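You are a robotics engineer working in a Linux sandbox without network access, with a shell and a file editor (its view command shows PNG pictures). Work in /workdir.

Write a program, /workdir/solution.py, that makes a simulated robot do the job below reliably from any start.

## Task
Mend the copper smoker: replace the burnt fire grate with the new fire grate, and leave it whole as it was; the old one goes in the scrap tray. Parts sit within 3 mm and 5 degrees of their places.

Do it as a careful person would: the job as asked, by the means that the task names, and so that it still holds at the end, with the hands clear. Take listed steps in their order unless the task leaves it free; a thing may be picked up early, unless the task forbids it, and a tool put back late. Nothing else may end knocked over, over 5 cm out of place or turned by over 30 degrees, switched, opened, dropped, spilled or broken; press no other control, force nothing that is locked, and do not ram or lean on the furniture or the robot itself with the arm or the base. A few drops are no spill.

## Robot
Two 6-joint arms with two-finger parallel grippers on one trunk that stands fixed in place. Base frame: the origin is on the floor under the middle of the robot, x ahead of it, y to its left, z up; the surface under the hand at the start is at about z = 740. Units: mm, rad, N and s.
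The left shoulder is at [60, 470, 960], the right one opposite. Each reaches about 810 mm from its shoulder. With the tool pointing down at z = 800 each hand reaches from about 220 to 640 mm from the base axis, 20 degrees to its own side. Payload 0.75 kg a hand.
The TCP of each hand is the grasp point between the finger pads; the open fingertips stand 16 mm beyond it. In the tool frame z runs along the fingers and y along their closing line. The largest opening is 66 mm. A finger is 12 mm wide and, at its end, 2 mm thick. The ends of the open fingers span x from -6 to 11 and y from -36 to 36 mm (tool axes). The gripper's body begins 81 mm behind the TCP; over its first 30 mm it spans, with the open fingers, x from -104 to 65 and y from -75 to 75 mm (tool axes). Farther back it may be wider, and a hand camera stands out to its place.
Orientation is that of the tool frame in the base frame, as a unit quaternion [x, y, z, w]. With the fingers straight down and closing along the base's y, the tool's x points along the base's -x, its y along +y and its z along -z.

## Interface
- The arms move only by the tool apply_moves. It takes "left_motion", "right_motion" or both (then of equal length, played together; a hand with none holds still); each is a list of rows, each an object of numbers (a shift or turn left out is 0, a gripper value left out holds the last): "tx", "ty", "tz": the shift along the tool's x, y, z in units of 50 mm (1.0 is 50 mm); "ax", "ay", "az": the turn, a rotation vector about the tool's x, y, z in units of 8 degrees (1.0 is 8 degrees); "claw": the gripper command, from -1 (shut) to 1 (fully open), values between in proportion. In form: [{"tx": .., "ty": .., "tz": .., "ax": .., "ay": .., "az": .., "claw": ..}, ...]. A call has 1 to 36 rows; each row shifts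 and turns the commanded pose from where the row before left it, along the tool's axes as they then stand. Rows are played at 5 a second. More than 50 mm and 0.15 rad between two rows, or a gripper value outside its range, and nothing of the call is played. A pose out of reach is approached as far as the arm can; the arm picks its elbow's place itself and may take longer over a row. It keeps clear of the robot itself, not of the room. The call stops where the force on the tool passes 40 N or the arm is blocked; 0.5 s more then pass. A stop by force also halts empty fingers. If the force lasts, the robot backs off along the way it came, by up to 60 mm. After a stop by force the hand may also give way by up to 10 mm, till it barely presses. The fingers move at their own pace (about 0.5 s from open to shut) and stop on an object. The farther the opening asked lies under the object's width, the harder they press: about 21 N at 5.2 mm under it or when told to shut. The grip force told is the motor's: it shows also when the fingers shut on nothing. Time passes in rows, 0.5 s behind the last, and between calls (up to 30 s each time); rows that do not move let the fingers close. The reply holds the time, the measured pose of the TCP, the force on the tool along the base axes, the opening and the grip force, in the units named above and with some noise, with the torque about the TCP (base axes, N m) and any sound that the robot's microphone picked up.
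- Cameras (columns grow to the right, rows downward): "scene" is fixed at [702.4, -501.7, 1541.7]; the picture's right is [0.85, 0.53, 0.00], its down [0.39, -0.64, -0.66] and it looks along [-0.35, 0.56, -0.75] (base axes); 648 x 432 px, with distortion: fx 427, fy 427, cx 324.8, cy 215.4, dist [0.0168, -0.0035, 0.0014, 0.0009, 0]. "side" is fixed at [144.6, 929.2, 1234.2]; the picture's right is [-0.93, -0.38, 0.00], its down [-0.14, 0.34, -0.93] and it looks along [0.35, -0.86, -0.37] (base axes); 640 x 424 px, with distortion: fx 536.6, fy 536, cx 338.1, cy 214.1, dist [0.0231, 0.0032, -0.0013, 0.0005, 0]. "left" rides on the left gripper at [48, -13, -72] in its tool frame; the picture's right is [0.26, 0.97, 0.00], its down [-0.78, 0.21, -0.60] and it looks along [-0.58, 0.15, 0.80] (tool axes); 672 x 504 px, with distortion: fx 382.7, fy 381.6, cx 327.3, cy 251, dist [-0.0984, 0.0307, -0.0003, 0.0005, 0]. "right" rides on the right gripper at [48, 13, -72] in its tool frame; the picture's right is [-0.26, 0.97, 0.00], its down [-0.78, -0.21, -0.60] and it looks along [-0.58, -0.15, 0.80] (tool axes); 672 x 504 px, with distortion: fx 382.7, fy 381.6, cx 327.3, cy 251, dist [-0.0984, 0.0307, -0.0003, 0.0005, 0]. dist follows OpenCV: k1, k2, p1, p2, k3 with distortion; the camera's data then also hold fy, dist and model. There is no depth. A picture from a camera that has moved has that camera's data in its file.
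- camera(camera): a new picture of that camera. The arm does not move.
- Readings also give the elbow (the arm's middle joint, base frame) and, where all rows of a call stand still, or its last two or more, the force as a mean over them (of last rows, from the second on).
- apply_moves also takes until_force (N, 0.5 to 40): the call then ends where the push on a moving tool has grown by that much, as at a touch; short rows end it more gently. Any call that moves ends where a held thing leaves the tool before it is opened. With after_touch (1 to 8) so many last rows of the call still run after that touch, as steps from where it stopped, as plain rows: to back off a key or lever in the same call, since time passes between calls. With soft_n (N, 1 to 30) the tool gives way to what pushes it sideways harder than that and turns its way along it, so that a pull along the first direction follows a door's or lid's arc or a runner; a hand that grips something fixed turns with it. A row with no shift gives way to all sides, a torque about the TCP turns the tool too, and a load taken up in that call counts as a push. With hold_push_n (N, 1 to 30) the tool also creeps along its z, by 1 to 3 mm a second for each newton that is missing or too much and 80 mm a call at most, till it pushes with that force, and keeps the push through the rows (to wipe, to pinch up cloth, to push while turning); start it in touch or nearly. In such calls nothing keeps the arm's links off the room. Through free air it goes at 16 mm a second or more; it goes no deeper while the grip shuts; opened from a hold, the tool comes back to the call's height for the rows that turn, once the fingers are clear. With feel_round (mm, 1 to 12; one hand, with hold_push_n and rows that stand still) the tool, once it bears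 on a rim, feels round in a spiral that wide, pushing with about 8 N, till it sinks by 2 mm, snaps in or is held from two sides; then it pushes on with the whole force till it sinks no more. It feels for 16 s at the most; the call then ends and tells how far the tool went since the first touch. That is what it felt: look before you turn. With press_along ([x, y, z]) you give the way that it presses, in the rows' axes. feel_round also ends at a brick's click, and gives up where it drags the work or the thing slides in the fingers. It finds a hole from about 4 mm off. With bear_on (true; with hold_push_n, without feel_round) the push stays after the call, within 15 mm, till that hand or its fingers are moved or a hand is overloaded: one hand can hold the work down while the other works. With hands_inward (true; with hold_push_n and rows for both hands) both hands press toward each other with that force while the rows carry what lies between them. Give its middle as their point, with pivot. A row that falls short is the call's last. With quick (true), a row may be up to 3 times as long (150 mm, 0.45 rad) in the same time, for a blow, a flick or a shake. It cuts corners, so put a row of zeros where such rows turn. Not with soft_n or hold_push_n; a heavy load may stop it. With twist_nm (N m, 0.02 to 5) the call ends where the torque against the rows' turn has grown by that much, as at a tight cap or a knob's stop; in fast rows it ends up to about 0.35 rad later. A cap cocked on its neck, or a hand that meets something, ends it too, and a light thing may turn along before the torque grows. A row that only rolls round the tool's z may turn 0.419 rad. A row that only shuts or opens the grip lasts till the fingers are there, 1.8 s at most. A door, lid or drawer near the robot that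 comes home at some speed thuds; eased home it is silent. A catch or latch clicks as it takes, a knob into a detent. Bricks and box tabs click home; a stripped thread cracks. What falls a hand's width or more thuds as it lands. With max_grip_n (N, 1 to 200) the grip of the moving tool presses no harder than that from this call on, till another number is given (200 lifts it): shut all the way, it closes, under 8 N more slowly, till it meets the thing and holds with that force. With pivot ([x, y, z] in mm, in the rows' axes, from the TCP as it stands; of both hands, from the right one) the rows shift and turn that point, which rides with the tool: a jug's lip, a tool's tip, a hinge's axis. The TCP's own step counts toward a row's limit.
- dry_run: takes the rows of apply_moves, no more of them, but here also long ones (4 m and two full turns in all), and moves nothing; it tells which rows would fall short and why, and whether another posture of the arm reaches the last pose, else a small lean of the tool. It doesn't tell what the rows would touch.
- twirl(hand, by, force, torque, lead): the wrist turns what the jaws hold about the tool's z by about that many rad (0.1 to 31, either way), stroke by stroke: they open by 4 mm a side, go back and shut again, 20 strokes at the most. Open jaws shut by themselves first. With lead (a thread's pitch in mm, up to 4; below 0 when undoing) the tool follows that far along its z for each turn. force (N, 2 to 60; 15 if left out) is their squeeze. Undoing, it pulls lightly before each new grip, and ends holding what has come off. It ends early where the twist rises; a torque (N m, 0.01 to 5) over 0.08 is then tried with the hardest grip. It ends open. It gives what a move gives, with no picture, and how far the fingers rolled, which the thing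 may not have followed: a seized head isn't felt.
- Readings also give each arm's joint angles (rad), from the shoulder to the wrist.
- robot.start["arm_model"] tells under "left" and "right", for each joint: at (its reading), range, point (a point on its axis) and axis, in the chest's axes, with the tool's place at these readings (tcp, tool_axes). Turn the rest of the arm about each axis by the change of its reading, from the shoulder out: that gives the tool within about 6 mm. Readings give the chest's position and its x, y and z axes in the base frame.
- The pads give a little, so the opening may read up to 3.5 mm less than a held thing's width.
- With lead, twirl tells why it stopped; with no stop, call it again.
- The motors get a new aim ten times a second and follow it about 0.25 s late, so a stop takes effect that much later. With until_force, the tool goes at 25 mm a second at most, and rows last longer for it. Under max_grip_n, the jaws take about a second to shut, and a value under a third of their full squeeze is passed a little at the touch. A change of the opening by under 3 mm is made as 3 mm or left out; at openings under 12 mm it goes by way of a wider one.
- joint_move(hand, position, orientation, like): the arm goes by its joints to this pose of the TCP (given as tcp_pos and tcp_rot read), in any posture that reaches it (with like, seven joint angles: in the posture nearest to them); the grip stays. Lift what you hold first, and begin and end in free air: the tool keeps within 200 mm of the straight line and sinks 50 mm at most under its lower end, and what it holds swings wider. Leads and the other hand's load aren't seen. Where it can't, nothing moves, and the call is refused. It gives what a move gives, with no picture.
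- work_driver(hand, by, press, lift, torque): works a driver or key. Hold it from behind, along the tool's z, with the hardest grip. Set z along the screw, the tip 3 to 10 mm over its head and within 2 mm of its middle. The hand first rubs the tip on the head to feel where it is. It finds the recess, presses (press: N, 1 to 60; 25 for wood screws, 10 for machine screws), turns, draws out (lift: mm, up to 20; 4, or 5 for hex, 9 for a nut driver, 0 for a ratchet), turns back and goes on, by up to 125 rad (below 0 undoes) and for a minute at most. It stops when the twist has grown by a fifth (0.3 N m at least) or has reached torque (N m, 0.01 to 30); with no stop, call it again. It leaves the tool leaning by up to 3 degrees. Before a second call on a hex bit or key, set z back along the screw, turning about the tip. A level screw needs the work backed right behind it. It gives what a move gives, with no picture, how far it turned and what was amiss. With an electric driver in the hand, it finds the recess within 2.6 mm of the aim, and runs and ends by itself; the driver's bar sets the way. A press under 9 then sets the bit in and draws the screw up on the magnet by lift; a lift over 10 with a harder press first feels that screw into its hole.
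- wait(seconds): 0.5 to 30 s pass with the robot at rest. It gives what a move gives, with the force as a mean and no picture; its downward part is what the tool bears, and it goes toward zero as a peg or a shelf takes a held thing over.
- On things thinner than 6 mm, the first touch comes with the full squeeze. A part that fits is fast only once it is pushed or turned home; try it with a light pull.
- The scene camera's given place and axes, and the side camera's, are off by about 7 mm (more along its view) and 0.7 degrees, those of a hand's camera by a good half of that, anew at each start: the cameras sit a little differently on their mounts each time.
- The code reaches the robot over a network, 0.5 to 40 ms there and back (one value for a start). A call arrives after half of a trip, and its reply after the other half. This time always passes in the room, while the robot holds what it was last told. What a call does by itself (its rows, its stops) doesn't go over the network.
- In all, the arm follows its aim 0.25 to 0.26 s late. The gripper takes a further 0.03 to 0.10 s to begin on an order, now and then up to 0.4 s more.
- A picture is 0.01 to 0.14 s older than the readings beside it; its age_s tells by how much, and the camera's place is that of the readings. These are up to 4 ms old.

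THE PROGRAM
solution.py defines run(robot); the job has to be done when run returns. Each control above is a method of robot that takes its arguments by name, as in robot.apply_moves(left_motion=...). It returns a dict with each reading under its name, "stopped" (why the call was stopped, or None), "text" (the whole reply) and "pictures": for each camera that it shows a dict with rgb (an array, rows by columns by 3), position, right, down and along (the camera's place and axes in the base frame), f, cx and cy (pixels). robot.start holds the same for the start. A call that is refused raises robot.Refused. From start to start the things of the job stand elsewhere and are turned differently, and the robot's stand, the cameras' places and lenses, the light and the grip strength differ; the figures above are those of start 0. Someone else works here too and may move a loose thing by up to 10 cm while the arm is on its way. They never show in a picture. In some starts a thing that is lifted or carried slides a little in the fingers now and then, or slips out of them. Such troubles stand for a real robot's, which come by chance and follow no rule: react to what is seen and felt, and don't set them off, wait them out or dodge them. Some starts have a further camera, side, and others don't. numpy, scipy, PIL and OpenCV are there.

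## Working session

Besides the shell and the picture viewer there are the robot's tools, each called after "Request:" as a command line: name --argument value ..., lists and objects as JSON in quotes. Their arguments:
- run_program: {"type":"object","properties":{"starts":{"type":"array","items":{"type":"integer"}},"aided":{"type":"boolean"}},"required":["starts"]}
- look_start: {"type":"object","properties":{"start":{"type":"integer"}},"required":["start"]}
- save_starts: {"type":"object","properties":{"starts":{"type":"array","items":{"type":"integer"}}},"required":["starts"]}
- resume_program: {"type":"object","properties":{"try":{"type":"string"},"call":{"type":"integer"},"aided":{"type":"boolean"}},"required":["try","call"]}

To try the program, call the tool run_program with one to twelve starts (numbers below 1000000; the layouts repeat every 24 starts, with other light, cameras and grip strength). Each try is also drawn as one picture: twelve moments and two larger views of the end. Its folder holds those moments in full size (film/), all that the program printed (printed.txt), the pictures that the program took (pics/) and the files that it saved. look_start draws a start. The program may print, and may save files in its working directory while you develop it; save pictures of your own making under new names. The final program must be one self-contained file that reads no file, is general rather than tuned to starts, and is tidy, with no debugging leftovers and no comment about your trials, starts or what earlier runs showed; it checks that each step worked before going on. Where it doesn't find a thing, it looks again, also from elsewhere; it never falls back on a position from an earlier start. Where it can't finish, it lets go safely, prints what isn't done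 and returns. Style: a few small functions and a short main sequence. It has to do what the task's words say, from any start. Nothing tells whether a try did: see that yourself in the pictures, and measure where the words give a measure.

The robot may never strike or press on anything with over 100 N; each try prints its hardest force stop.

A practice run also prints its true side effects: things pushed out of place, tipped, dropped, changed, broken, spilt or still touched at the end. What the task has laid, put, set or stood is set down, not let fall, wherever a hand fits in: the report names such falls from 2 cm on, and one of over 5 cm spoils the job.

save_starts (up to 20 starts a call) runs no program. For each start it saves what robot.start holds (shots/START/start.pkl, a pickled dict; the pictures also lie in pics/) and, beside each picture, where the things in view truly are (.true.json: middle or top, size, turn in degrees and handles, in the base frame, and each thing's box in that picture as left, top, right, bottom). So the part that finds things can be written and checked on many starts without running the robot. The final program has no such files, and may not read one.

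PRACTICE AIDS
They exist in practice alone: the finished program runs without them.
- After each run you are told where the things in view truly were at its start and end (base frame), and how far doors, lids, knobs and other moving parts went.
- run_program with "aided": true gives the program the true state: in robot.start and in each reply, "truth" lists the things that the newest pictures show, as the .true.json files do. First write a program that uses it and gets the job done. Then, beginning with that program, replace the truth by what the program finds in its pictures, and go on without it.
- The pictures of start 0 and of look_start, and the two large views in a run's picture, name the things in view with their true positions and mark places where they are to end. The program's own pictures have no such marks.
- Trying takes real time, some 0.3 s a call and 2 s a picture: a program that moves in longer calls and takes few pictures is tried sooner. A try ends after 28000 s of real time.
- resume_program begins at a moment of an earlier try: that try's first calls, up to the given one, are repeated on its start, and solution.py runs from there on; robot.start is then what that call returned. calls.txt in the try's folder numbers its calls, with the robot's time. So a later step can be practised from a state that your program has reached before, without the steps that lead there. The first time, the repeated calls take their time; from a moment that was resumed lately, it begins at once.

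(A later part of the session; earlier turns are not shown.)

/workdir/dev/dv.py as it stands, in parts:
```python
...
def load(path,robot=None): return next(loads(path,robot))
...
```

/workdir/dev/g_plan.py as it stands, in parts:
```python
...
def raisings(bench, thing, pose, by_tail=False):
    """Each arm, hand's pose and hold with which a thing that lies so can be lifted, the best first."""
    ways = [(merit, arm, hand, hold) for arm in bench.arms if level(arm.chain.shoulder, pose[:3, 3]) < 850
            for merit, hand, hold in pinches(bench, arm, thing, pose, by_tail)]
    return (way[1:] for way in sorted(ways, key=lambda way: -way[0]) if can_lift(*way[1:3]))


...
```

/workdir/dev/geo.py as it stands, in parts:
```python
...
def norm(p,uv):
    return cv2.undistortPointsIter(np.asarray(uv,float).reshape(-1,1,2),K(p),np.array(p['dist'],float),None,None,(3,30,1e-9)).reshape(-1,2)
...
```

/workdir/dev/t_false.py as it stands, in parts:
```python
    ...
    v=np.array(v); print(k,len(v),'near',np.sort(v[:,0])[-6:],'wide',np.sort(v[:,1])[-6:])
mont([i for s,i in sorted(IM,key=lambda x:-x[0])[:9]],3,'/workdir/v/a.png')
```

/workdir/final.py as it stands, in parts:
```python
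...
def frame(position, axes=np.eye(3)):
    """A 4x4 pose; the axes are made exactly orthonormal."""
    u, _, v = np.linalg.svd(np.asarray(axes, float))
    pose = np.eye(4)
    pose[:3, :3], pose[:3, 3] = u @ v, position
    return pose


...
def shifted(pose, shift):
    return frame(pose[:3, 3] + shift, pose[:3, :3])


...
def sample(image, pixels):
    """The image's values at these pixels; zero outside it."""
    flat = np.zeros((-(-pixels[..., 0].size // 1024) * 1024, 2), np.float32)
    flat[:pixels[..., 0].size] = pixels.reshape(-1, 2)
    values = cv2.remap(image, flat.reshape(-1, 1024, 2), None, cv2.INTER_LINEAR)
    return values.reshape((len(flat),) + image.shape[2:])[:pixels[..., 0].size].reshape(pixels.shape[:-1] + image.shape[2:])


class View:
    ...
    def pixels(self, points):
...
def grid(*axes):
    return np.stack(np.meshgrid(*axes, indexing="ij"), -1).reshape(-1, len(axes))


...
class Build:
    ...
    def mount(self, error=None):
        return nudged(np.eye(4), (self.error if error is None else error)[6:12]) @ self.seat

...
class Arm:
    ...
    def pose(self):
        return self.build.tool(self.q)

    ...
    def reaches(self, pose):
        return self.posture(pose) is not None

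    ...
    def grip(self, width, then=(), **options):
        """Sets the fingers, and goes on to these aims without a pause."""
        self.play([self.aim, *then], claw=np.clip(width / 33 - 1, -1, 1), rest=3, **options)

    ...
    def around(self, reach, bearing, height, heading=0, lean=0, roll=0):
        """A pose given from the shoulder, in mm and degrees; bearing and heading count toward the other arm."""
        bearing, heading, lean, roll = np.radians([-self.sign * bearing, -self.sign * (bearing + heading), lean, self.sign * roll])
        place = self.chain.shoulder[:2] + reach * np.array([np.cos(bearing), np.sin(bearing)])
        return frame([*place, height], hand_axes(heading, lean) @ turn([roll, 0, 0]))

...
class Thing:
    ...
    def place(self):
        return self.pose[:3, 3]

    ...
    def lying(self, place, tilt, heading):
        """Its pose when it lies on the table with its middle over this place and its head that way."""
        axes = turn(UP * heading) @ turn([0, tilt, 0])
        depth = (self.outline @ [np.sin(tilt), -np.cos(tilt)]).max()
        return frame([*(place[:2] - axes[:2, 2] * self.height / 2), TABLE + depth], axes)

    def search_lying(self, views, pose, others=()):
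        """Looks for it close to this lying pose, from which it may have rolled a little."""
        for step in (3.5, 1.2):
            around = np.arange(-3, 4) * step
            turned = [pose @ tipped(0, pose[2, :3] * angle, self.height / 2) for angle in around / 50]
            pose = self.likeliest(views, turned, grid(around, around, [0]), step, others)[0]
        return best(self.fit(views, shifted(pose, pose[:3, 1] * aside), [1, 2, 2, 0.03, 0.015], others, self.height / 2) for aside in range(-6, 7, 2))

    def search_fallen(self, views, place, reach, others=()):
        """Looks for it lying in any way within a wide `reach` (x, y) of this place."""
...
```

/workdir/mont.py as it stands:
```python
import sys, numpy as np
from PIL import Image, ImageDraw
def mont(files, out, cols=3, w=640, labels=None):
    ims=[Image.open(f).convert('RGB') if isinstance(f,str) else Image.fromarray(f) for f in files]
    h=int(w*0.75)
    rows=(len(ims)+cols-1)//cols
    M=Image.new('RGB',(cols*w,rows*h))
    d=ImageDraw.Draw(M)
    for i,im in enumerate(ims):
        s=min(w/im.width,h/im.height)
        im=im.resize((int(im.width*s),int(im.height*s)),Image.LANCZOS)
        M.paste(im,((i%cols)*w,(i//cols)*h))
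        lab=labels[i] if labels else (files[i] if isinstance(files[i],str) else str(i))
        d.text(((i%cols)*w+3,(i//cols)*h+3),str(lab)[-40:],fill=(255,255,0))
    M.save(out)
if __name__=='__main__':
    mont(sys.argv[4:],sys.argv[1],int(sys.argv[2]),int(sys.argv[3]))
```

```bash
cd /workdir; cat > /tmp/a1.py <<'E'
from xl import *
import cv2
views,b=load('/workdir/runs/076_start101/stock1.pkl')
print(b.body.place,[ (t.name,t.site,t.place.round()) for t in b.things])
P=np.array([[224,79,764.]])
tiles=[]
for i,v in enumerate(views):
    px=v.pixels(P)[0]
    fr=sample(v.free,v.pixels(P))[0]
    print(i,px.round(),fr,v.eye.round())
    if 0<px[0]<672 and 0<px[1]<504:
        im=cv2.resize(v.rgb[...,::-1],(448,336)).copy(); cv2.putText(im,str(i),(5,20),0,.7,(0,255,0),2); cv2.circle(im,tuple(np.int32(px/1.5)),4,(0,255,255),1); tiles.append(im)
while len(tiles)%3: tiles.append(0*tiles[0])
cv2.imwrite('/workdir/v/a.png',np.vstack([np.hstack(tiles[k:k+3]) for k in range(0,len(tiles),3)]))
E
./py /tmp/a1.py
```

```text
[317.74 145.67 740.03] [("smoker's body", 'smoker', array([318., 146., 740.])), ('burnt grate', 'lost', array([327.,  70., 743.])), ('new grate', 'table', array([499., 190., 740.])), ('liner', 'table', array([259., 309., 741.])), ('fuel cartridge', 'table', array([435., 309., 740.])), ('spark screen', 'table', array([323., 596., 742.])), ('funnel top', 'table', array([340., 402., 740.]))]
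0 [-139. -392.] 0.0 [ 333.  494. 1160.]
1 [-135. -202.] 0.0 [ 387.  457. 1133.]
2 [  69. -197.] 0.0 [ 342.  331. 1153.]
3 [153. 228.] 0.0 [ 380.  314. 1130.]
4 [ 80. 145.] 0.0 [ 240.  211. 1163.]
5 [346.  -5.] 0.0 [ 261.  133. 1121.]
6 [184. 169.] 0.0 [ 214.  126. 1118.]
7 [115.  10.] 1.0 [ 370.  180. 1128.]
8 [ 114. -238.] 0.0 [ 383.  214. 1125.]
9 [182. 158.] 0.0 [ 266.  314. 1123.]
10 [ 73. 290.] 0.0 [ 402.  362. 1163.]
11 [144. 170.] 0.0 [ 254.  258. 1214.]
12 [ 1780. -1285.] 0.0 [ 335. -494. 1160.]
13 [1059. -249.] 0.0 [ 386. -457. 1132.]
14 [1061. -623.] 0.0 [ 344. -329. 1151.]
15 [548. 323.] 0.0 [ 380. -315. 1129.]
16 [763. 177.] 0.0 [ 241. -209. 1160.]
17 [488. -46.] 0.0 [ 263. -133. 1122.]
18 [544. 317.] 0.0 [ 213. -126. 1118.]
19 [571. 158.] 0.0 [ 370. -180. 1130.]
20 [ 906. -395.] 0.0 [ 383. -212. 1124.]
21 [551. 233.] 0.0 [ 265. -313. 1122.]
22 [551. 381.] 0.46191406 [ 399. -366. 1161.]
23 [619. 229.] 0.0 [ 254. -257. 1211.]
```

View /workdir/v/a.png

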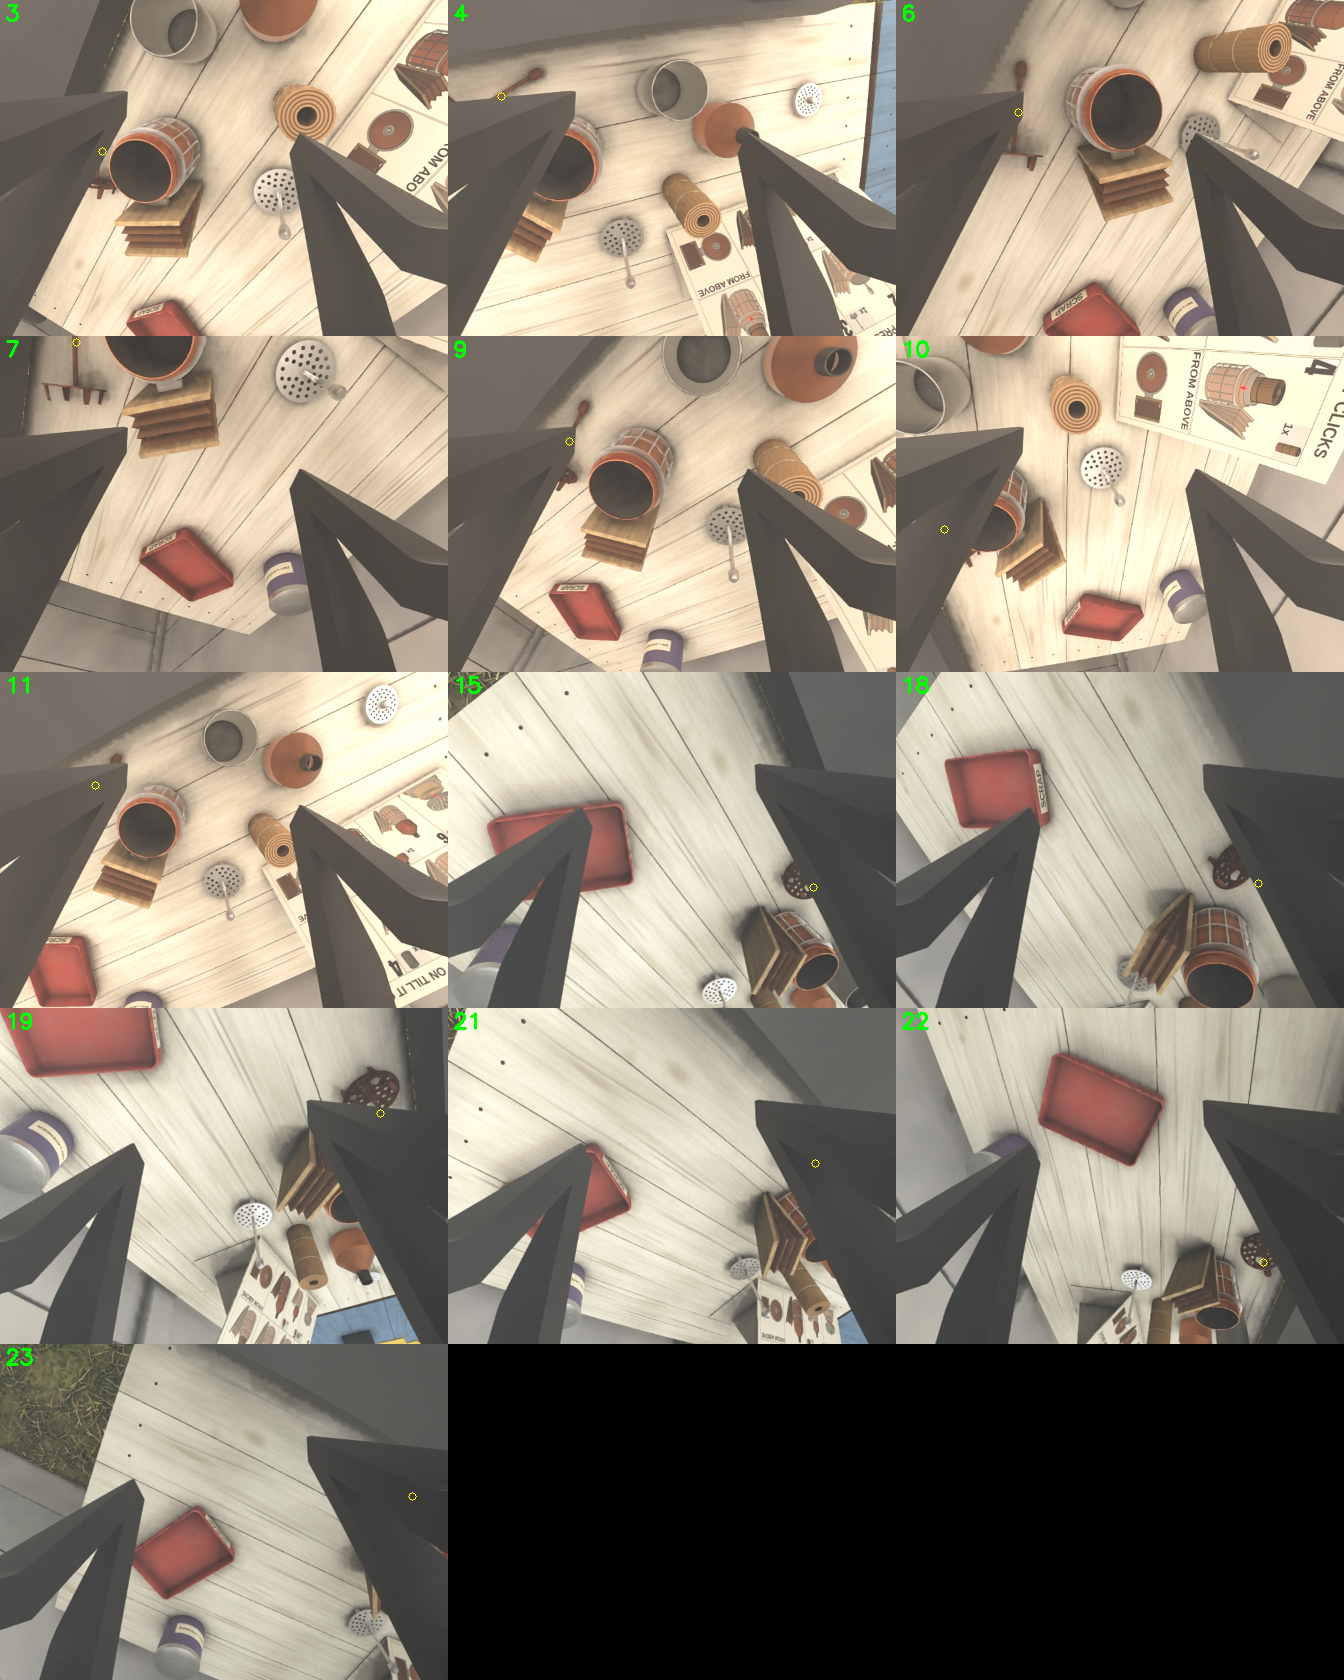

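```bash
cd /workdir; cat dev/f_table.py | head -70; cat > /tmp/a2.py <<'E'
from xl import *
import cv2
views,b=load('/workdir/runs/076_start101/stock1.pkl')
xs=np.arange(160,801,40); ys=np.arange(760,-721,-40)
for name,V in (('all',views),('even',views[::2])):
    print(name)
    for x in xs[::-1]:
        P=np.array([[x,y,765.] for y in ys])
        c=0
        for v in V:
            f=np.min([sample(v.free,v.pixels(P+d)) for d in ([30,0,0],[-30,0,0],[0,30,0],[0,-30,0])],0)
            c=c+(f>.5)
        print(f'{x:4d}',' '.join(f'{int(k):2d}' if k else ' .' for k in c))
    print('    ',' '.join(f'{int(y/40):2d}'[-2:] for y in ys))
E
./py /tmp/a2.py
```

```text
from e_part import *


# ---------------------------------------------------------------- the table

CELL = 4
CELLS = np.stack(np.meshgrid(np.arange(100, 860, CELL), np.arange(-700, 800, CELL), indexing="ij"), -1)


def from_above(view, height):
    """The picture laid on the level plane at this height, and which of its cells it shows."""
    points = np.concatenate([CELLS, np.full(CELLS.shape[:2] + (1,), height)], -1)
    pixels, rays = view.pixels(points), unit(points - view.eye)
    seen = (sample(view.free, pixels) > 0.99) & (rays @ view.pose[:3, 2] > 0.6) & (rays[..., 2] < -0.45)
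    return sample(cv2.GaussianBlur(view.rgb, (0, 0), 1.5), pixels), seen


def bare_table(views):
    """For each cell, how far it is to the nearest one that is not bare table."""
    votes, count = np.zeros(CELLS.shape[:2]), np.zeros(CELLS.shape[:2])
    for view in views:
        colour, seen = from_above(view, TABLE)
        shade = np.log(cv2.medianBlur(colour, 5) + 5.0)
        usual = shade[seen & (shade[..., 1] >= np.median(shade[seen][:, 1]))]
        shade -= np.median(usual, axis=0)
        votes += seen & (np.ptp(shade, axis=2) < 0.1) & (np.abs(shade[..., 1]) < 0.3)
        count += seen
    return cv2.distanceTransform(np.uint8(votes > 0.3 * count), cv2.DIST_L2, 5) * CELL


def redness(view, cover=None):
    """For each cell: 1 where the picture shows the tray's red, -1 where it shows something else than that or the cover."""
    colour, seen = from_above(view, TABLE + 25)
    if cover:
        into, points = np.linalg.inv(cover.pose), np.insert(CELLS[seen], 2, TABLE + 25, axis=1)
        seen[seen] = ~cover.hides(carry(into, points + 30 * unit(points - view.eye)), carry(into, view.eye))
    fingers = np.median(view.rgb[view.free < 0.5], axis=0)
    red, green, blue = np.moveaxis(colour / (fingers + 0.1), -1, 0)
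    return np.float32(seen * np.where((red > 1.28 * green) & (green - blue < 0.2 * (red - green)), 1, -1))


def pooled(votes):
    return np.sum(votes, axis=0) / np.maximum(np.abs(votes).sum(0), 1)


def tray_share(votes, tray):
    """How red the cells are that a tray with this pose covers."""
    return votes[(np.abs((CELLS - tray[:2, 3]) @ tray[:2, :2]) < [95, 65]).all(-1)].mean()


def find_tray(votes):
    """The pose of the middle of the tray's floor, and how red the cells are that it covers."""
    square = np.stack(np.meshgrid(*[np.arange(-30, 31) * CELL] * 2, indexing="ij"), -1)
    best = (-np.inf,)
    for angle in np.radians(np.arange(0, 180, 5)):
        inside = np.float32((np.abs(square @ turn(UP * angle)[:2, :2]) < [95, 65]).all(-1))
        score = cv2.GaussianBlur(cv2.filter2D(votes, -1, inside / inside.sum()), (0, 0), 1)
        best = max(best, (score.max(), angle, *CELLS.reshape(-1, 2)[score.argmax()]))
    return frame([*best[2:], TABLE + 4], turn(UP * best[1])), best[0]


def find_bellows(views, foot):
    """The pose at the smoker's foot whose x points to the bellows, from the upper edges of their two boards."""
    edges = np.vstack([grid([x], np.linspace(-40, 40, 12), [z]) for x, z in ((56, 135), (62, 135), (112, 131), (118, 131))])
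    spins = turn(UP * np.radians(np.arange(0, 360, 2))[:, None])
    points = foot + edges @ spins.transpose(0, 2, 1)
    return frame(foot, spins[sum(view.evidence(points, spins[:, None, :, 1], 2.25)[0].sum(1) for view in views).argmax()])
all
 800  1  1  1  2  3  4  4  4  4  7  9  8  8  7  7  7  6  6  6  6  6  5  6  7  6  7  7  8  8  7  4  4  5  4  4  2  1  1
 760  1  2  2  3  3  4  4  4  4  6  9 10 10  8  9  9  6  5  6  7  6  5  6  7  8  8  9 10  9  7  4  4  4  4  3  3  2  2
 720  2  2  3  3  3  4  4  5  5  7  9 10 10  9 10  9  8  7  7  6  7  8  7  9 10  9  9 10  9  6  5  5  4  4  3  3  3  3
 680  2  3  3  3  4  5  5  5  6  7  9  9 10 10 10 10  9  9  8 10  8  9 10 10 10  9  9  9  9  7  5  5  5  4  4  3  3  3
 640  2  3  4  4  4  4  5  6  6  7  8  9  9 11 12 10 10 12 12 10 12 13 12 10 11 10  9  9  8  7  6  5  5  4  4  4  4  3
 600  3  4  3  5  5  4  5  5  6  7  9  9 10 11 11 11 12 13 14 14 14 13 13 11 11 11 10  9  9  7  6  5  5  4  5  4  3  3
 560  3  3  4  5  5  5  4  6  6  8  9  9 10 10 11 12 14 12 13 16 16 12 14 13 11 10 10  9  9  8  6  5  4  5  5  4  4  3
 520  2  2  4  5  6  7  5  6  7  8  9  9  8  8 12 14 13 13 15 15 15 14 13 14 12  9  8  9  9  9  7  5  7  7  5  4  4  3
 480  3  2  3  4  4  5  7  7  7  9 10  9  8 10 11 13 13 14 14 14 14 14 14 14 11 10  8  9 11  9  7  6  7  6  5  3  2  2
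 440  3  3  3  4  4  5  6  6  6  8 10 10 10 11 12 14 14 14 13 14 13 14 14 14 12 11 10 11 10  8  6  7  6  4  4  3  3  3
 400  2  3  3  4  4  3  4  5  6  6  9 12 13 12 13 15 16 13 13 16 14 15 16 15 13 13 13 14  9  6  6  5  4  3  4  4  3  3
 360  2  2  2  4  4  4  3  4  6  7  9 10 10 10 10 11 11 11 11 12 12 11 12 12 12 10  9 10  9  7  5  5  3  4  4  4  3  2
 320  1  1  1  2  3  3  3  4  4  6  9  9  9 11 10  9  9 10  9 10 10  9  9  9 10 10  9  9  8  6  4  4  3  3  3  3  2  2
 280  2  2  2  2  3  3  4  4  4  5  4  8  7  8  8  7  6  7  6  5  7  6  6  7  8  9  8  9  5  6  5  4  4  3  3  2  2  2
 240  1  2  2  3  3  3  3  3  4  4  3  4  6  6  6  3  3  .  1  .  1  .  2  3  5  6  5  4  3  3  4  3  3  3  3  3  2  1
 200  2  2  3  3  3  3  3  2  1  1  3  3  4  4  4  2  .  .  1  2  1  .  .  2  4  4  4  3  2  1  1  2  3  3  3  3  2  2
 160  1  1  1  2  2  2  .  .  .  .  1  1  3  3  2  4  3  1  .  1  .  1  4  4  2  3  1  1  1  .  .  .  .  2  2  1  1  1
     19 18 17 16 15 14 13 12 11 10  9  8  7  6  5  4  3  2  1  0 -1 -2 -3 -4 -5 -6 -7 -8 -9 10 11 12 13 14 15 16 17 18
even
 800  .  .  .  1  2  3  3  2  2  5  6  5  4  3  2  1  1  1  1  2  1  1  1  1  2  2  4  5  5  5  2  2  3  3  3  1  .  .
 760  .  1  1  2  2  3  3  2  2  4  6  6  6  3  3  3  1  1  1  1  1  1  1  2  3  3  5  6  6  5  2  2  3  3  2  2  1  1
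 720  1  1  2  2  2  3  3  2  2  4  6  6  6  4  4  3  3  2  1  .  1  2  3  3  4  4  5  6  6  3  2  2  3  3  2  2  2  2
 680  1  2  2  2  2  3  3  2  3  4  6  6  6  4  4  4  4  3  1  2  1  3  4  4  4  4  5  6  6  4  2  2  3  2  2  2  2  2
 640  1  1  2  2  2  2  3  3  3  4  5  6  5  4  5  4  5  5  4  2  4  5  5  4  5  4  5  6  5  4  3  2  3  2  2  2  2  1
 600  1  1  1  2  2  2  3  3  3  4  5  6  5  4  5  5  5  4  5  6  5  4  5  5  5  4  5  6  5  4  3  2  3  2  2  2  1  1
 560  1  1  1  1  2  2  2  3  3  3  5  6  5  4  5  5  5  4  4  6  6  4  5  5  5  4  5  6  5  4  3  2  2  2  2  1  1  1
 520  1  1  1  1  2  3  3  3  3  3  5  6  5  5  5  5  4  4  5  5  5  5  4  5  5  5  5  6  5  4  3  2  3  3  1  1  1  1
 480  2  1  1  1  1  2  3  4  3  4  5  6  5  6  5  5  4  5  5  4  5  5  5  5  5  6  5  6  6  4  3  3  3  2  1  1  1  1
 440  2  2  2  1  1  2  3  3  3  3  5  6  5  6  6  6  6  5  4  4  4  5  6  6  6  6  5  6  5  3  3  3  3  1  1  1  2  2
 400  1  2  2  2  2  1  2  3  3  3  4  6  7  5  6  7  7  5  5  6  5  6  7  7  6  6  7  7  4  3  3  3  2  1  2  2  2  2
 360  1  1  1  2  2  2  1  2  4  4  4  5  5  5  5  5  4  4  4  4  4  4  4  5  5  5  4  5  4  4  3  3  1  2  2  2  2  1
 320  1  1  1  1  2  2  2  3  3  4  4  4  4  5  4  3  3  3  4  4  4  3  3  3  4  5  4  4  4  4  3  3  2  2  2  2  1  1
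 280  2  2  2  2  3  3  3  3  3  4  3  4  3  4  4  3  3  3  3  2  3  3  3  3  3  4  3  4  3  4  3  3  3  3  3  2  2  2
 240  1  2  2  3  3  3  3  3  3  3  2  2  2  2  2  2  2  .  .  .  .  .  2  2  2  2  2  3  2  2  3  3  3  3  3  3  2  1
 200  2  2  3  3  3  3  3  2  1  1  2  2  2  2  2  1  .  .  .  .  .  .  .  1  2  2  2  2  2  1  1  2  3  3  3  3  2  2
 160  1  1  1  2  2  2  .  .  .  .  1  1  2  1  1  2  2  1  .  .  .  1  2  2  1  1  1  1  1  .  .  .  .  2  2  1  1  1
     19 18 17 16 15 14 13 12 11 10  9  8  7  6  5  4  3  2  1  0 -1 -2 -3 -4 -5 -6 -7 -8 -9 10 11 12 13 14 15 16 17 18
```

```bash
cd /workdir; cat > /tmp/a3.py <<'E'
from xl import *
import cv2,time
views,b=load('/workdir/runs/076_start101/stock1.pkl')
t=b.old; others=[x for x in b.things if x is not t]
t.pose=frame(0)
p,s=t.search_lying(views,t.lying(np.array([224,79,740.]),np.radians(105.5),np.radians(105)),others)
print(p,s)
t0=time.time(); p2,s2=t.search_fallen(views+views,np.array([284,-53,740.]),(200,200),others); print(p2[:3,3],s2,time.time()-t0)
V=[v for v in views for _ in (0,1)]
t0=time.time(); p2,s2=t.search_fallen(V,np.array([284,-53,740.]),(200,200),others); print(p2[:3,3],s2,time.time()-t0)
t.pose=p; t.site='lying'
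w=list(raisings(b,t,p)); print(len(w),[(a.side,h[:3,3].round(),h[:3,2].round(2)) for a,h,_ in w[:3]])
w=list(raisings(b,t,p,True)); print(len(w),[(a.side,h[:3,3].round(),h[:3,2].round(2)) for a,h,_ in w[:3]])
for arm in b.arms:
  for rise in (-30,-20,-12,0,10,15,25):
    print(arm.side,rise,[int(arm.reaches(shifted(arm.around(*pl),UP*rise))) for pl in SURVEY])
E
./py /tmp/a3.py
```

```text
[[  0.1   -0.93  -0.35 246.43]
 [ -0.25  -0.36   0.9   12.73]
 [ -0.96  -0.    -0.27 782.91]
 [  0.     0.     0.     1.  ]] 0.7008367800186792
[ 411.72 -279.69  773.62] 0.2449360693729936 254.931312084198
[ 411.72 -279.69  773.62] 0.24493606937299542 195.54486060142517
0 []
0 []
left -30 [1, 1, 1, 1, 1, 1, 1, 1, 1, 1, 1, 1]
left -20 [1, 1, 1, 1, 1, 1, 1, 1, 1, 1, 1, 1]
left -12 [1, 1, 1, 1, 1, 1, 1, 1, 1, 1, 1, 1]
left 0 [1, 1, 1, 1, 1, 1, 1, 1, 1, 1, 1, 1]
left 10 [1, 1, 1, 1, 1, 1, 1, 1, 1, 1, 1, 1]
left 15 [1, 1, 1, 1, 1, 1, 1, 1, 1, 1, 1, 0]
left 25 [1, 1, 1, 1, 1, 1, 1, 1, 1, 1, 1, 0]
right -30 [1, 1, 1, 1, 1, 1, 1, 1, 1, 1, 1, 1]
right -20 [1, 1, 1, 1, 1, 1, 1, 1, 1, 1, 1, 1]
right -12 [1, 1, 1, 1, 1, 1, 1, 1, 1, 1, 1, 1]
right 0 [1, 1, 1, 1, 1, 1, 1, 1, 1, 1, 1, 1]
right 10 [1, 1, 1, 1, 1, 1, 1, 1, 1, 1, 1, 1]
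right 15 [1, 1, 1, 1, 1, 1, 1, 1, 1, 1, 1, 0]
right 25 [1, 1, 1, 1, 1, 1, 1, 1, 1, 1, 1, 0]
```

```bash
cd /workdir; python3 mont.py v/a.png 2 672 runs/076_start101/pics/197_left.png runs/076_start101/pics/203_left.png runs/076_start101/pics/000_side.png runs/076_start101/pics/000_scene.png; ls runs/076_start101/pics | grep png | sed -n 50,75p | tr '\n' ' '
```

```text
171_left.png 180_left.png 182_left.png 191_left.png 195_right.png 197_right.png 206_right.png 214_right.png 216_right.png 218_right.png 220_right.png 224_left.png 226_left.png 228_left.png 230_left.png 232_left.png 235_left.png 237_left.png 242_left.png 244_left.png 246_left.png 249_left.png 251_left.png 253_left.png 255_left.png 257_left.png Traceback (most recent call last):
  File "/workdir/mont.py", line 17, in <module>
    mont(sys.argv[4:],sys.argv[1],int(sys.argv[2]),int(sys.argv[3]))
    ~~~~^^^^^^^^^^^^^^^^^^^^^^^^^^^^^^^^^^^^^^^^^^^^^^^^^^^^^^^^^^^^
  File "/workdir/mont.py", line 4, in mont
    ims=[Image.open(f).convert('RGB') if isinstance(f,str) else Image.fromarray(f) for f in files]
         ~~~~~~~~~~^^^
    fp = builtins.open(filename, "rb")
FileNotFoundError: [Errno 2] No such file or directory: 'runs/076_start101/pics/197_left.png'
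```

```bash
cd /workdir; ls runs/076_start101/pics | grep png | grep -v '^0' | head -14 | tr '\n' ' '; python3 mont.py v/a.png 2 672 runs/076_start101/pics/235_left.png runs/076_start101/pics/237_left.png runs/076_start101/pics/000_side.png runs/076_start101/pics/000_scene.png
```

```text
109_left.png 113_left.png 122_left.png 124_left.png 126_left.png 133_left.png 136_left.png 144_left.png 147_left.png 149_left.png 156_left.png 158_left.png 167_left.png 169_left.png 
```

View /workdir/v/a.png

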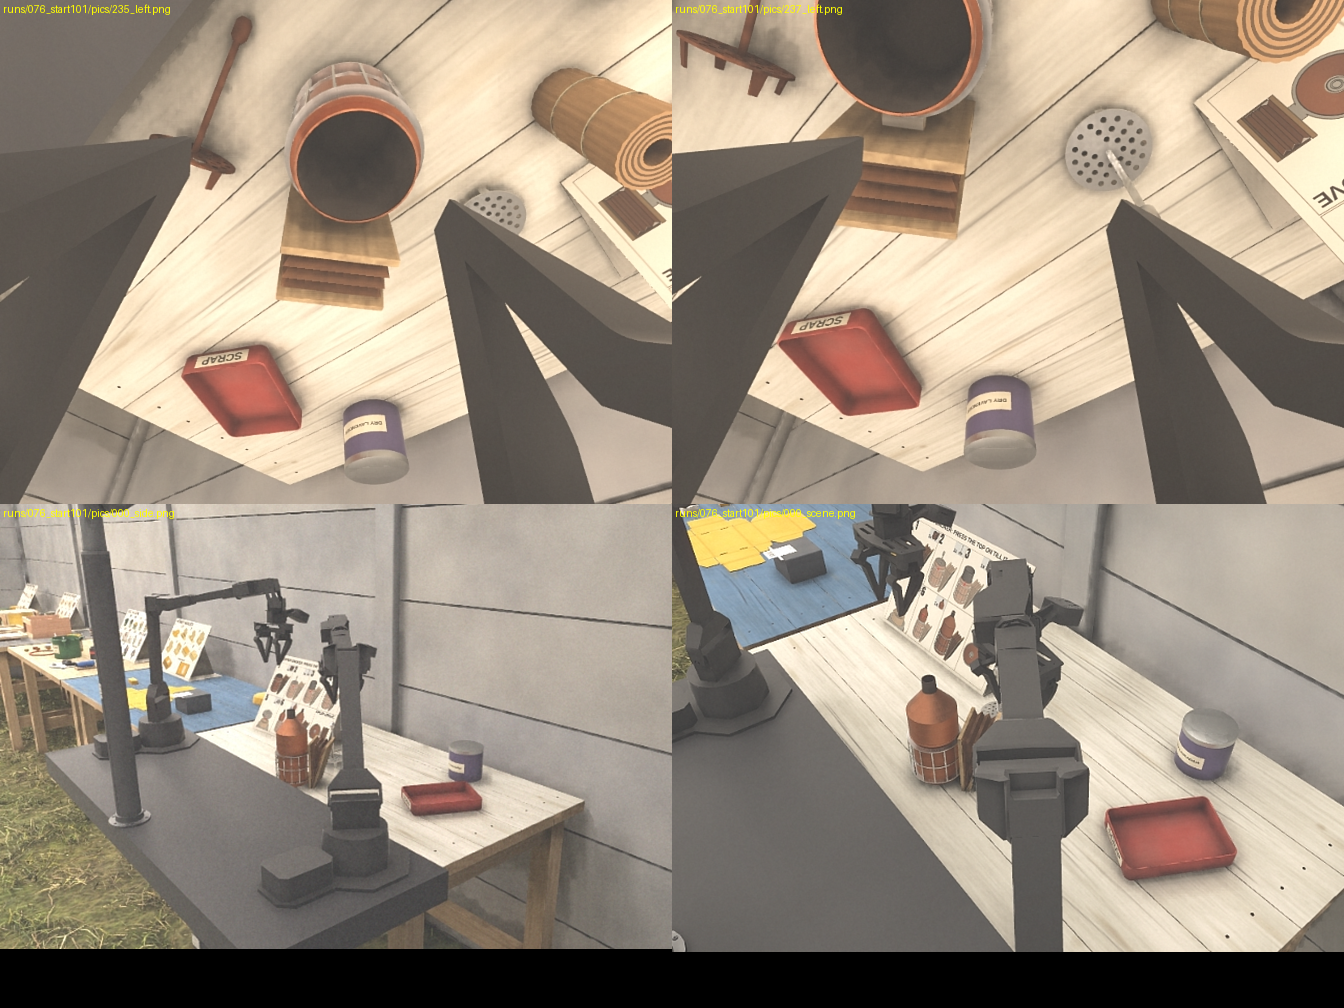

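```bash
cd /workdir; cat > /tmp/a4.py <<'E'
from xl import *
import cv2,time
views,b=load('/workdir/runs/076_start101/stock3.pkl')
tiles=[]
for i in (3,4,6,9,15,18):
    v=views[i]; im=np.ascontiguousarray(v.rgb[...,::-1]).copy()
    for (x,z),c in (((190,840),(0,255,0)),((190,800),(0,255,255)),((190,760),(0,0,255))):
        P=grid([x],np.arange(-500,500,15),[z]); 
        ok=((P-v.eye)@v.pose[:3,2]/np.linalg.norm(P-v.eye,axis=1))>0.62
        for p in v.pixels(P)[ok]: cv2.circle(im,tuple(np.int32(p)),2,c,-1)
    tiles.append(cv2.resize(im,(448,336)))
cv2.imwrite('/workdir/v/a.png',np.vstack([np.hstack(tiles[k:k+3]) for k in range(0,len(tiles),3)]))
print(b.arms[0].chain.shoulder)
E
./py /tmp/a4.py
```

```text
[ 59.81 470.02 959.9 ]
```

View /workdir/v/a.png

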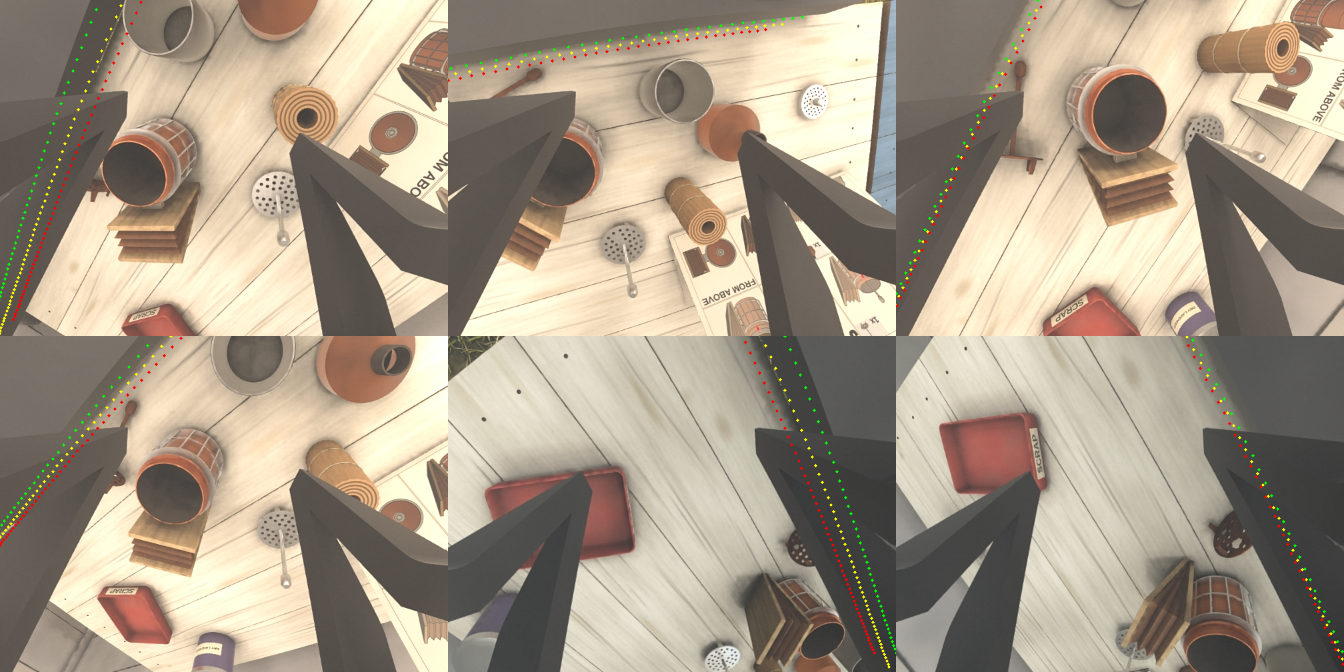

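```bash
cd /workdir; cp -r dev dev_bak6
cat dev/ed.py; grep -n "flip\|\.tail" dev/[a-i]_*.py | cut -c1-170
cat > /tmp/a5.py <<'E'
from xl import *
views,b=load('/workdir/runs/076_start101/stock1.pkl')
import copy
GAP=[(380,63,1060,27,-20,0),(440,66,1045,30,-14,8),(300,55,1080,32,-20,0),(400,55,1050,50,-16,-8)]
V=[]
for arm,v0 in zip(b.arms,(views[0],views[12])):
    for pl in GAP:
        p=arm.around(*pl)
        print(arm.side,pl,p[:3,3].round(),[int(arm.reaches(shifted(p,UP*r))) for r in (-12,0,8,20)])
        v=copy.copy(v0); v.pose=p@arm.build.mount(); V.append(v)
xs=np.arange(200,361,20); ys=np.arange(760,-721,-40)
for name,W in (('gap',V),('even',V[::2]+views[::2])):
    print(name)
    for x in xs[::-1]:
        P=np.array([[x,y,765.] for y in ys]); c=0
        for v in W:
            c=c+(np.min([sample(v.free,v.pixels(P+d)) for d in ([30,0,0],[-30,0,0],[0,30,0],[0,-30,0])],0)>.5)
        print(f'{x:4d}',' '.join(f'{int(k):2d}' if k else ' .' for k in c))
E
./py /tmp/a5.py
```

```text
def sub(path,pairs):
    s=open(path).read()
    for a,b in pairs:
        if isinstance(a,tuple):
            i=s.index(a[0]); j=s.index(a[1],i) if a[1] else len(s); s=s[:i]+b+s[j:]
        else:
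            assert a in s,(path,a); s=s.replace(a,b)
    open(path,'w').write(s)
dev/e_part.py:24:        self.seat, self.gates, self.grip, self.tail, self.tilts, self.copper = seat, gates, grip, tail, tilts, copper
dev/e_part.py:26:        self.flip = tipped(0, [np.pi, 0, 0], self.height / 2)
dev/g_plan.py:196:    grip, end = (thing.tail, thing.flip) if by_tail else (thing.grip, frame(0))
dev/h_job.py:122:        if thing.tail is thing.grip:
dev/h_job.py:123:            thing.pose = min(pose, pose @ thing.flip, key=lambda either: level(either[:3, 3], last))
dev/h_job.py:346:        lift_fallen(bench, thing, thing.tail, arm, *way)
left (380, 63, 1060, 27, -20, 0) [ 232.  131. 1060.] [1, 1, 1, 1]
left (440, 66, 1045, 30, -14, 8) [ 239.   68. 1045.] [1, 1, 1, 1]
left (300, 55, 1080, 32, -20, 0) [ 232.  224. 1080.] [1, 1, 1, 1]
left (400, 55, 1050, 50, -16, -8) [ 289.  142. 1050.] [1, 1, 1, 1]
right (380, 63, 1060, 27, -20, 0) [ 233. -131. 1060.] [1, 1, 1, 1]
right (440, 66, 1045, 30, -14, 8) [ 239.  -68. 1045.] [1, 1, 1, 1]
right (300, 55, 1080, 32, -20, 0) [ 232. -224. 1080.] [1, 1, 1, 1]
right (400, 55, 1050, 50, -16, -8) [ 290. -142. 1050.] [1, 1, 1, 1]
gap
 360  .  .  .  .  .  .  .  .  .  1  3  3  5  5  7  8  7  6  6  6  6  7  7  8  7  5  5  3  3  .  .  .  .  .  .  .  .  .
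 340  .  .  .  .  .  .  .  .  .  .  3  3  4  5  7  8  8  8  6  6  7  7  8  8  7  5  4  3  3  .  .  .  .  .  .  .  .  .
 320  .  .  .  .  .  .  .  .  .  .  3  3  4  5  7  8  8  8  8  6  8  8  8  8  7  5  4  3  3  .  .  .  .  .  .  .  .  .
 300  .  .  .  .  .  .  .  .  .  1  3  3  4  5  7  8  8  8  8  8  8  8  8  8  7  5  4  3  3  1  .  .  .  .  .  .  .  .
 280  .  .  .  .  .  .  .  .  .  1  3  3  4  5  7  8  8  8  8  8  8  8  8  7  7  5  4  3  3  1  .  .  .  .  .  .  .  .
 260  .  .  .  .  .  .  .  .  .  1  2  3  4  5  7  7  8  8  8  8  8  8  7  7  7  5  4  3  2  1  .  .  .  .  .  .  .  .
 240  .  .  .  .  .  .  .  .  .  1  1  3  4  5  7  7  7  8  8  8  8  7  7  7  7  5  4  3  1  1  .  .  .  .  .  .  .  .
 220  .  .  .  .  .  .  .  .  .  1  1  3  4  6  7  6  7  7  8  8  8  7  7  6  7  5  4  3  1  1  .  .  .  .  .  .  .  .
 200  .  .  .  .  .  .  .  .  .  1  1  3  4  5  7  6  7  7  7  8  7  7  7  6  7  5  4  3  1  1  .  .  .  .  .  .  .  .
even
 360  1  1  1  2  2  2  1  2  4  4  5  6  8  8  9  9  7  7  8  8  8  8  8  9  9  8  7  6  5  4  3  3  1  2  2  2  2  1
 340  1  1  1  2  2  2  2  2  2  4  5  6  6  8  9  8  7  8  8  8  8  8  7  8  9  8  6  6  5  4  2  2  2  2  2  2  1  1
 320  1  1  1  1  2  2  2  3  3  4  5  5  6  8  8  7  7  7  8  8  8  7  7  7  8  8  6  5  5  4  3  3  2  2  2  2  1  1
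 300  1  1  1  2  3  3  3  3  3  4  5  5  6  7  8  7  7  7  7  8  7  7  7  7  8  7  6  5  4  4  3  3  3  3  3  2  2  1
 280  2  2  2  2  3  3  3  3  3  4  4  5  5  7  8  7  7  7  7  6  7  7  7  7  7  7  5  5  4  4  3  3  3  3  3  2  2  2
 260  2  2  2  3  3  3  3  3  3  3  3  4  4  5  6  6  6  5  4  4  4  5  6  6  6  5  4  4  3  2  3  3  3  3  3  3  2  2
 240  1  2  2  3  3  3  3  3  3  3  2  3  4  5  6  6  6  4  4  4  4  4  6  6  6  5  4  4  2  2  3  3  3  3  3  3  2  1
 220  1  2  3  3  3  3  3  3  2  1  2  3  4  6  7  6  4  4  4  4  4  4  4  6  7  5  4  3  2  1  2  3  3  3  3  3  3  2
 200  2  2  3  3  3  3  3  2  1  1  2  3  4  5  6  5  4  4  4  4  4  4  4  5  6  5  4  3  2  1  1  2  3  3  3  3  2  2
```

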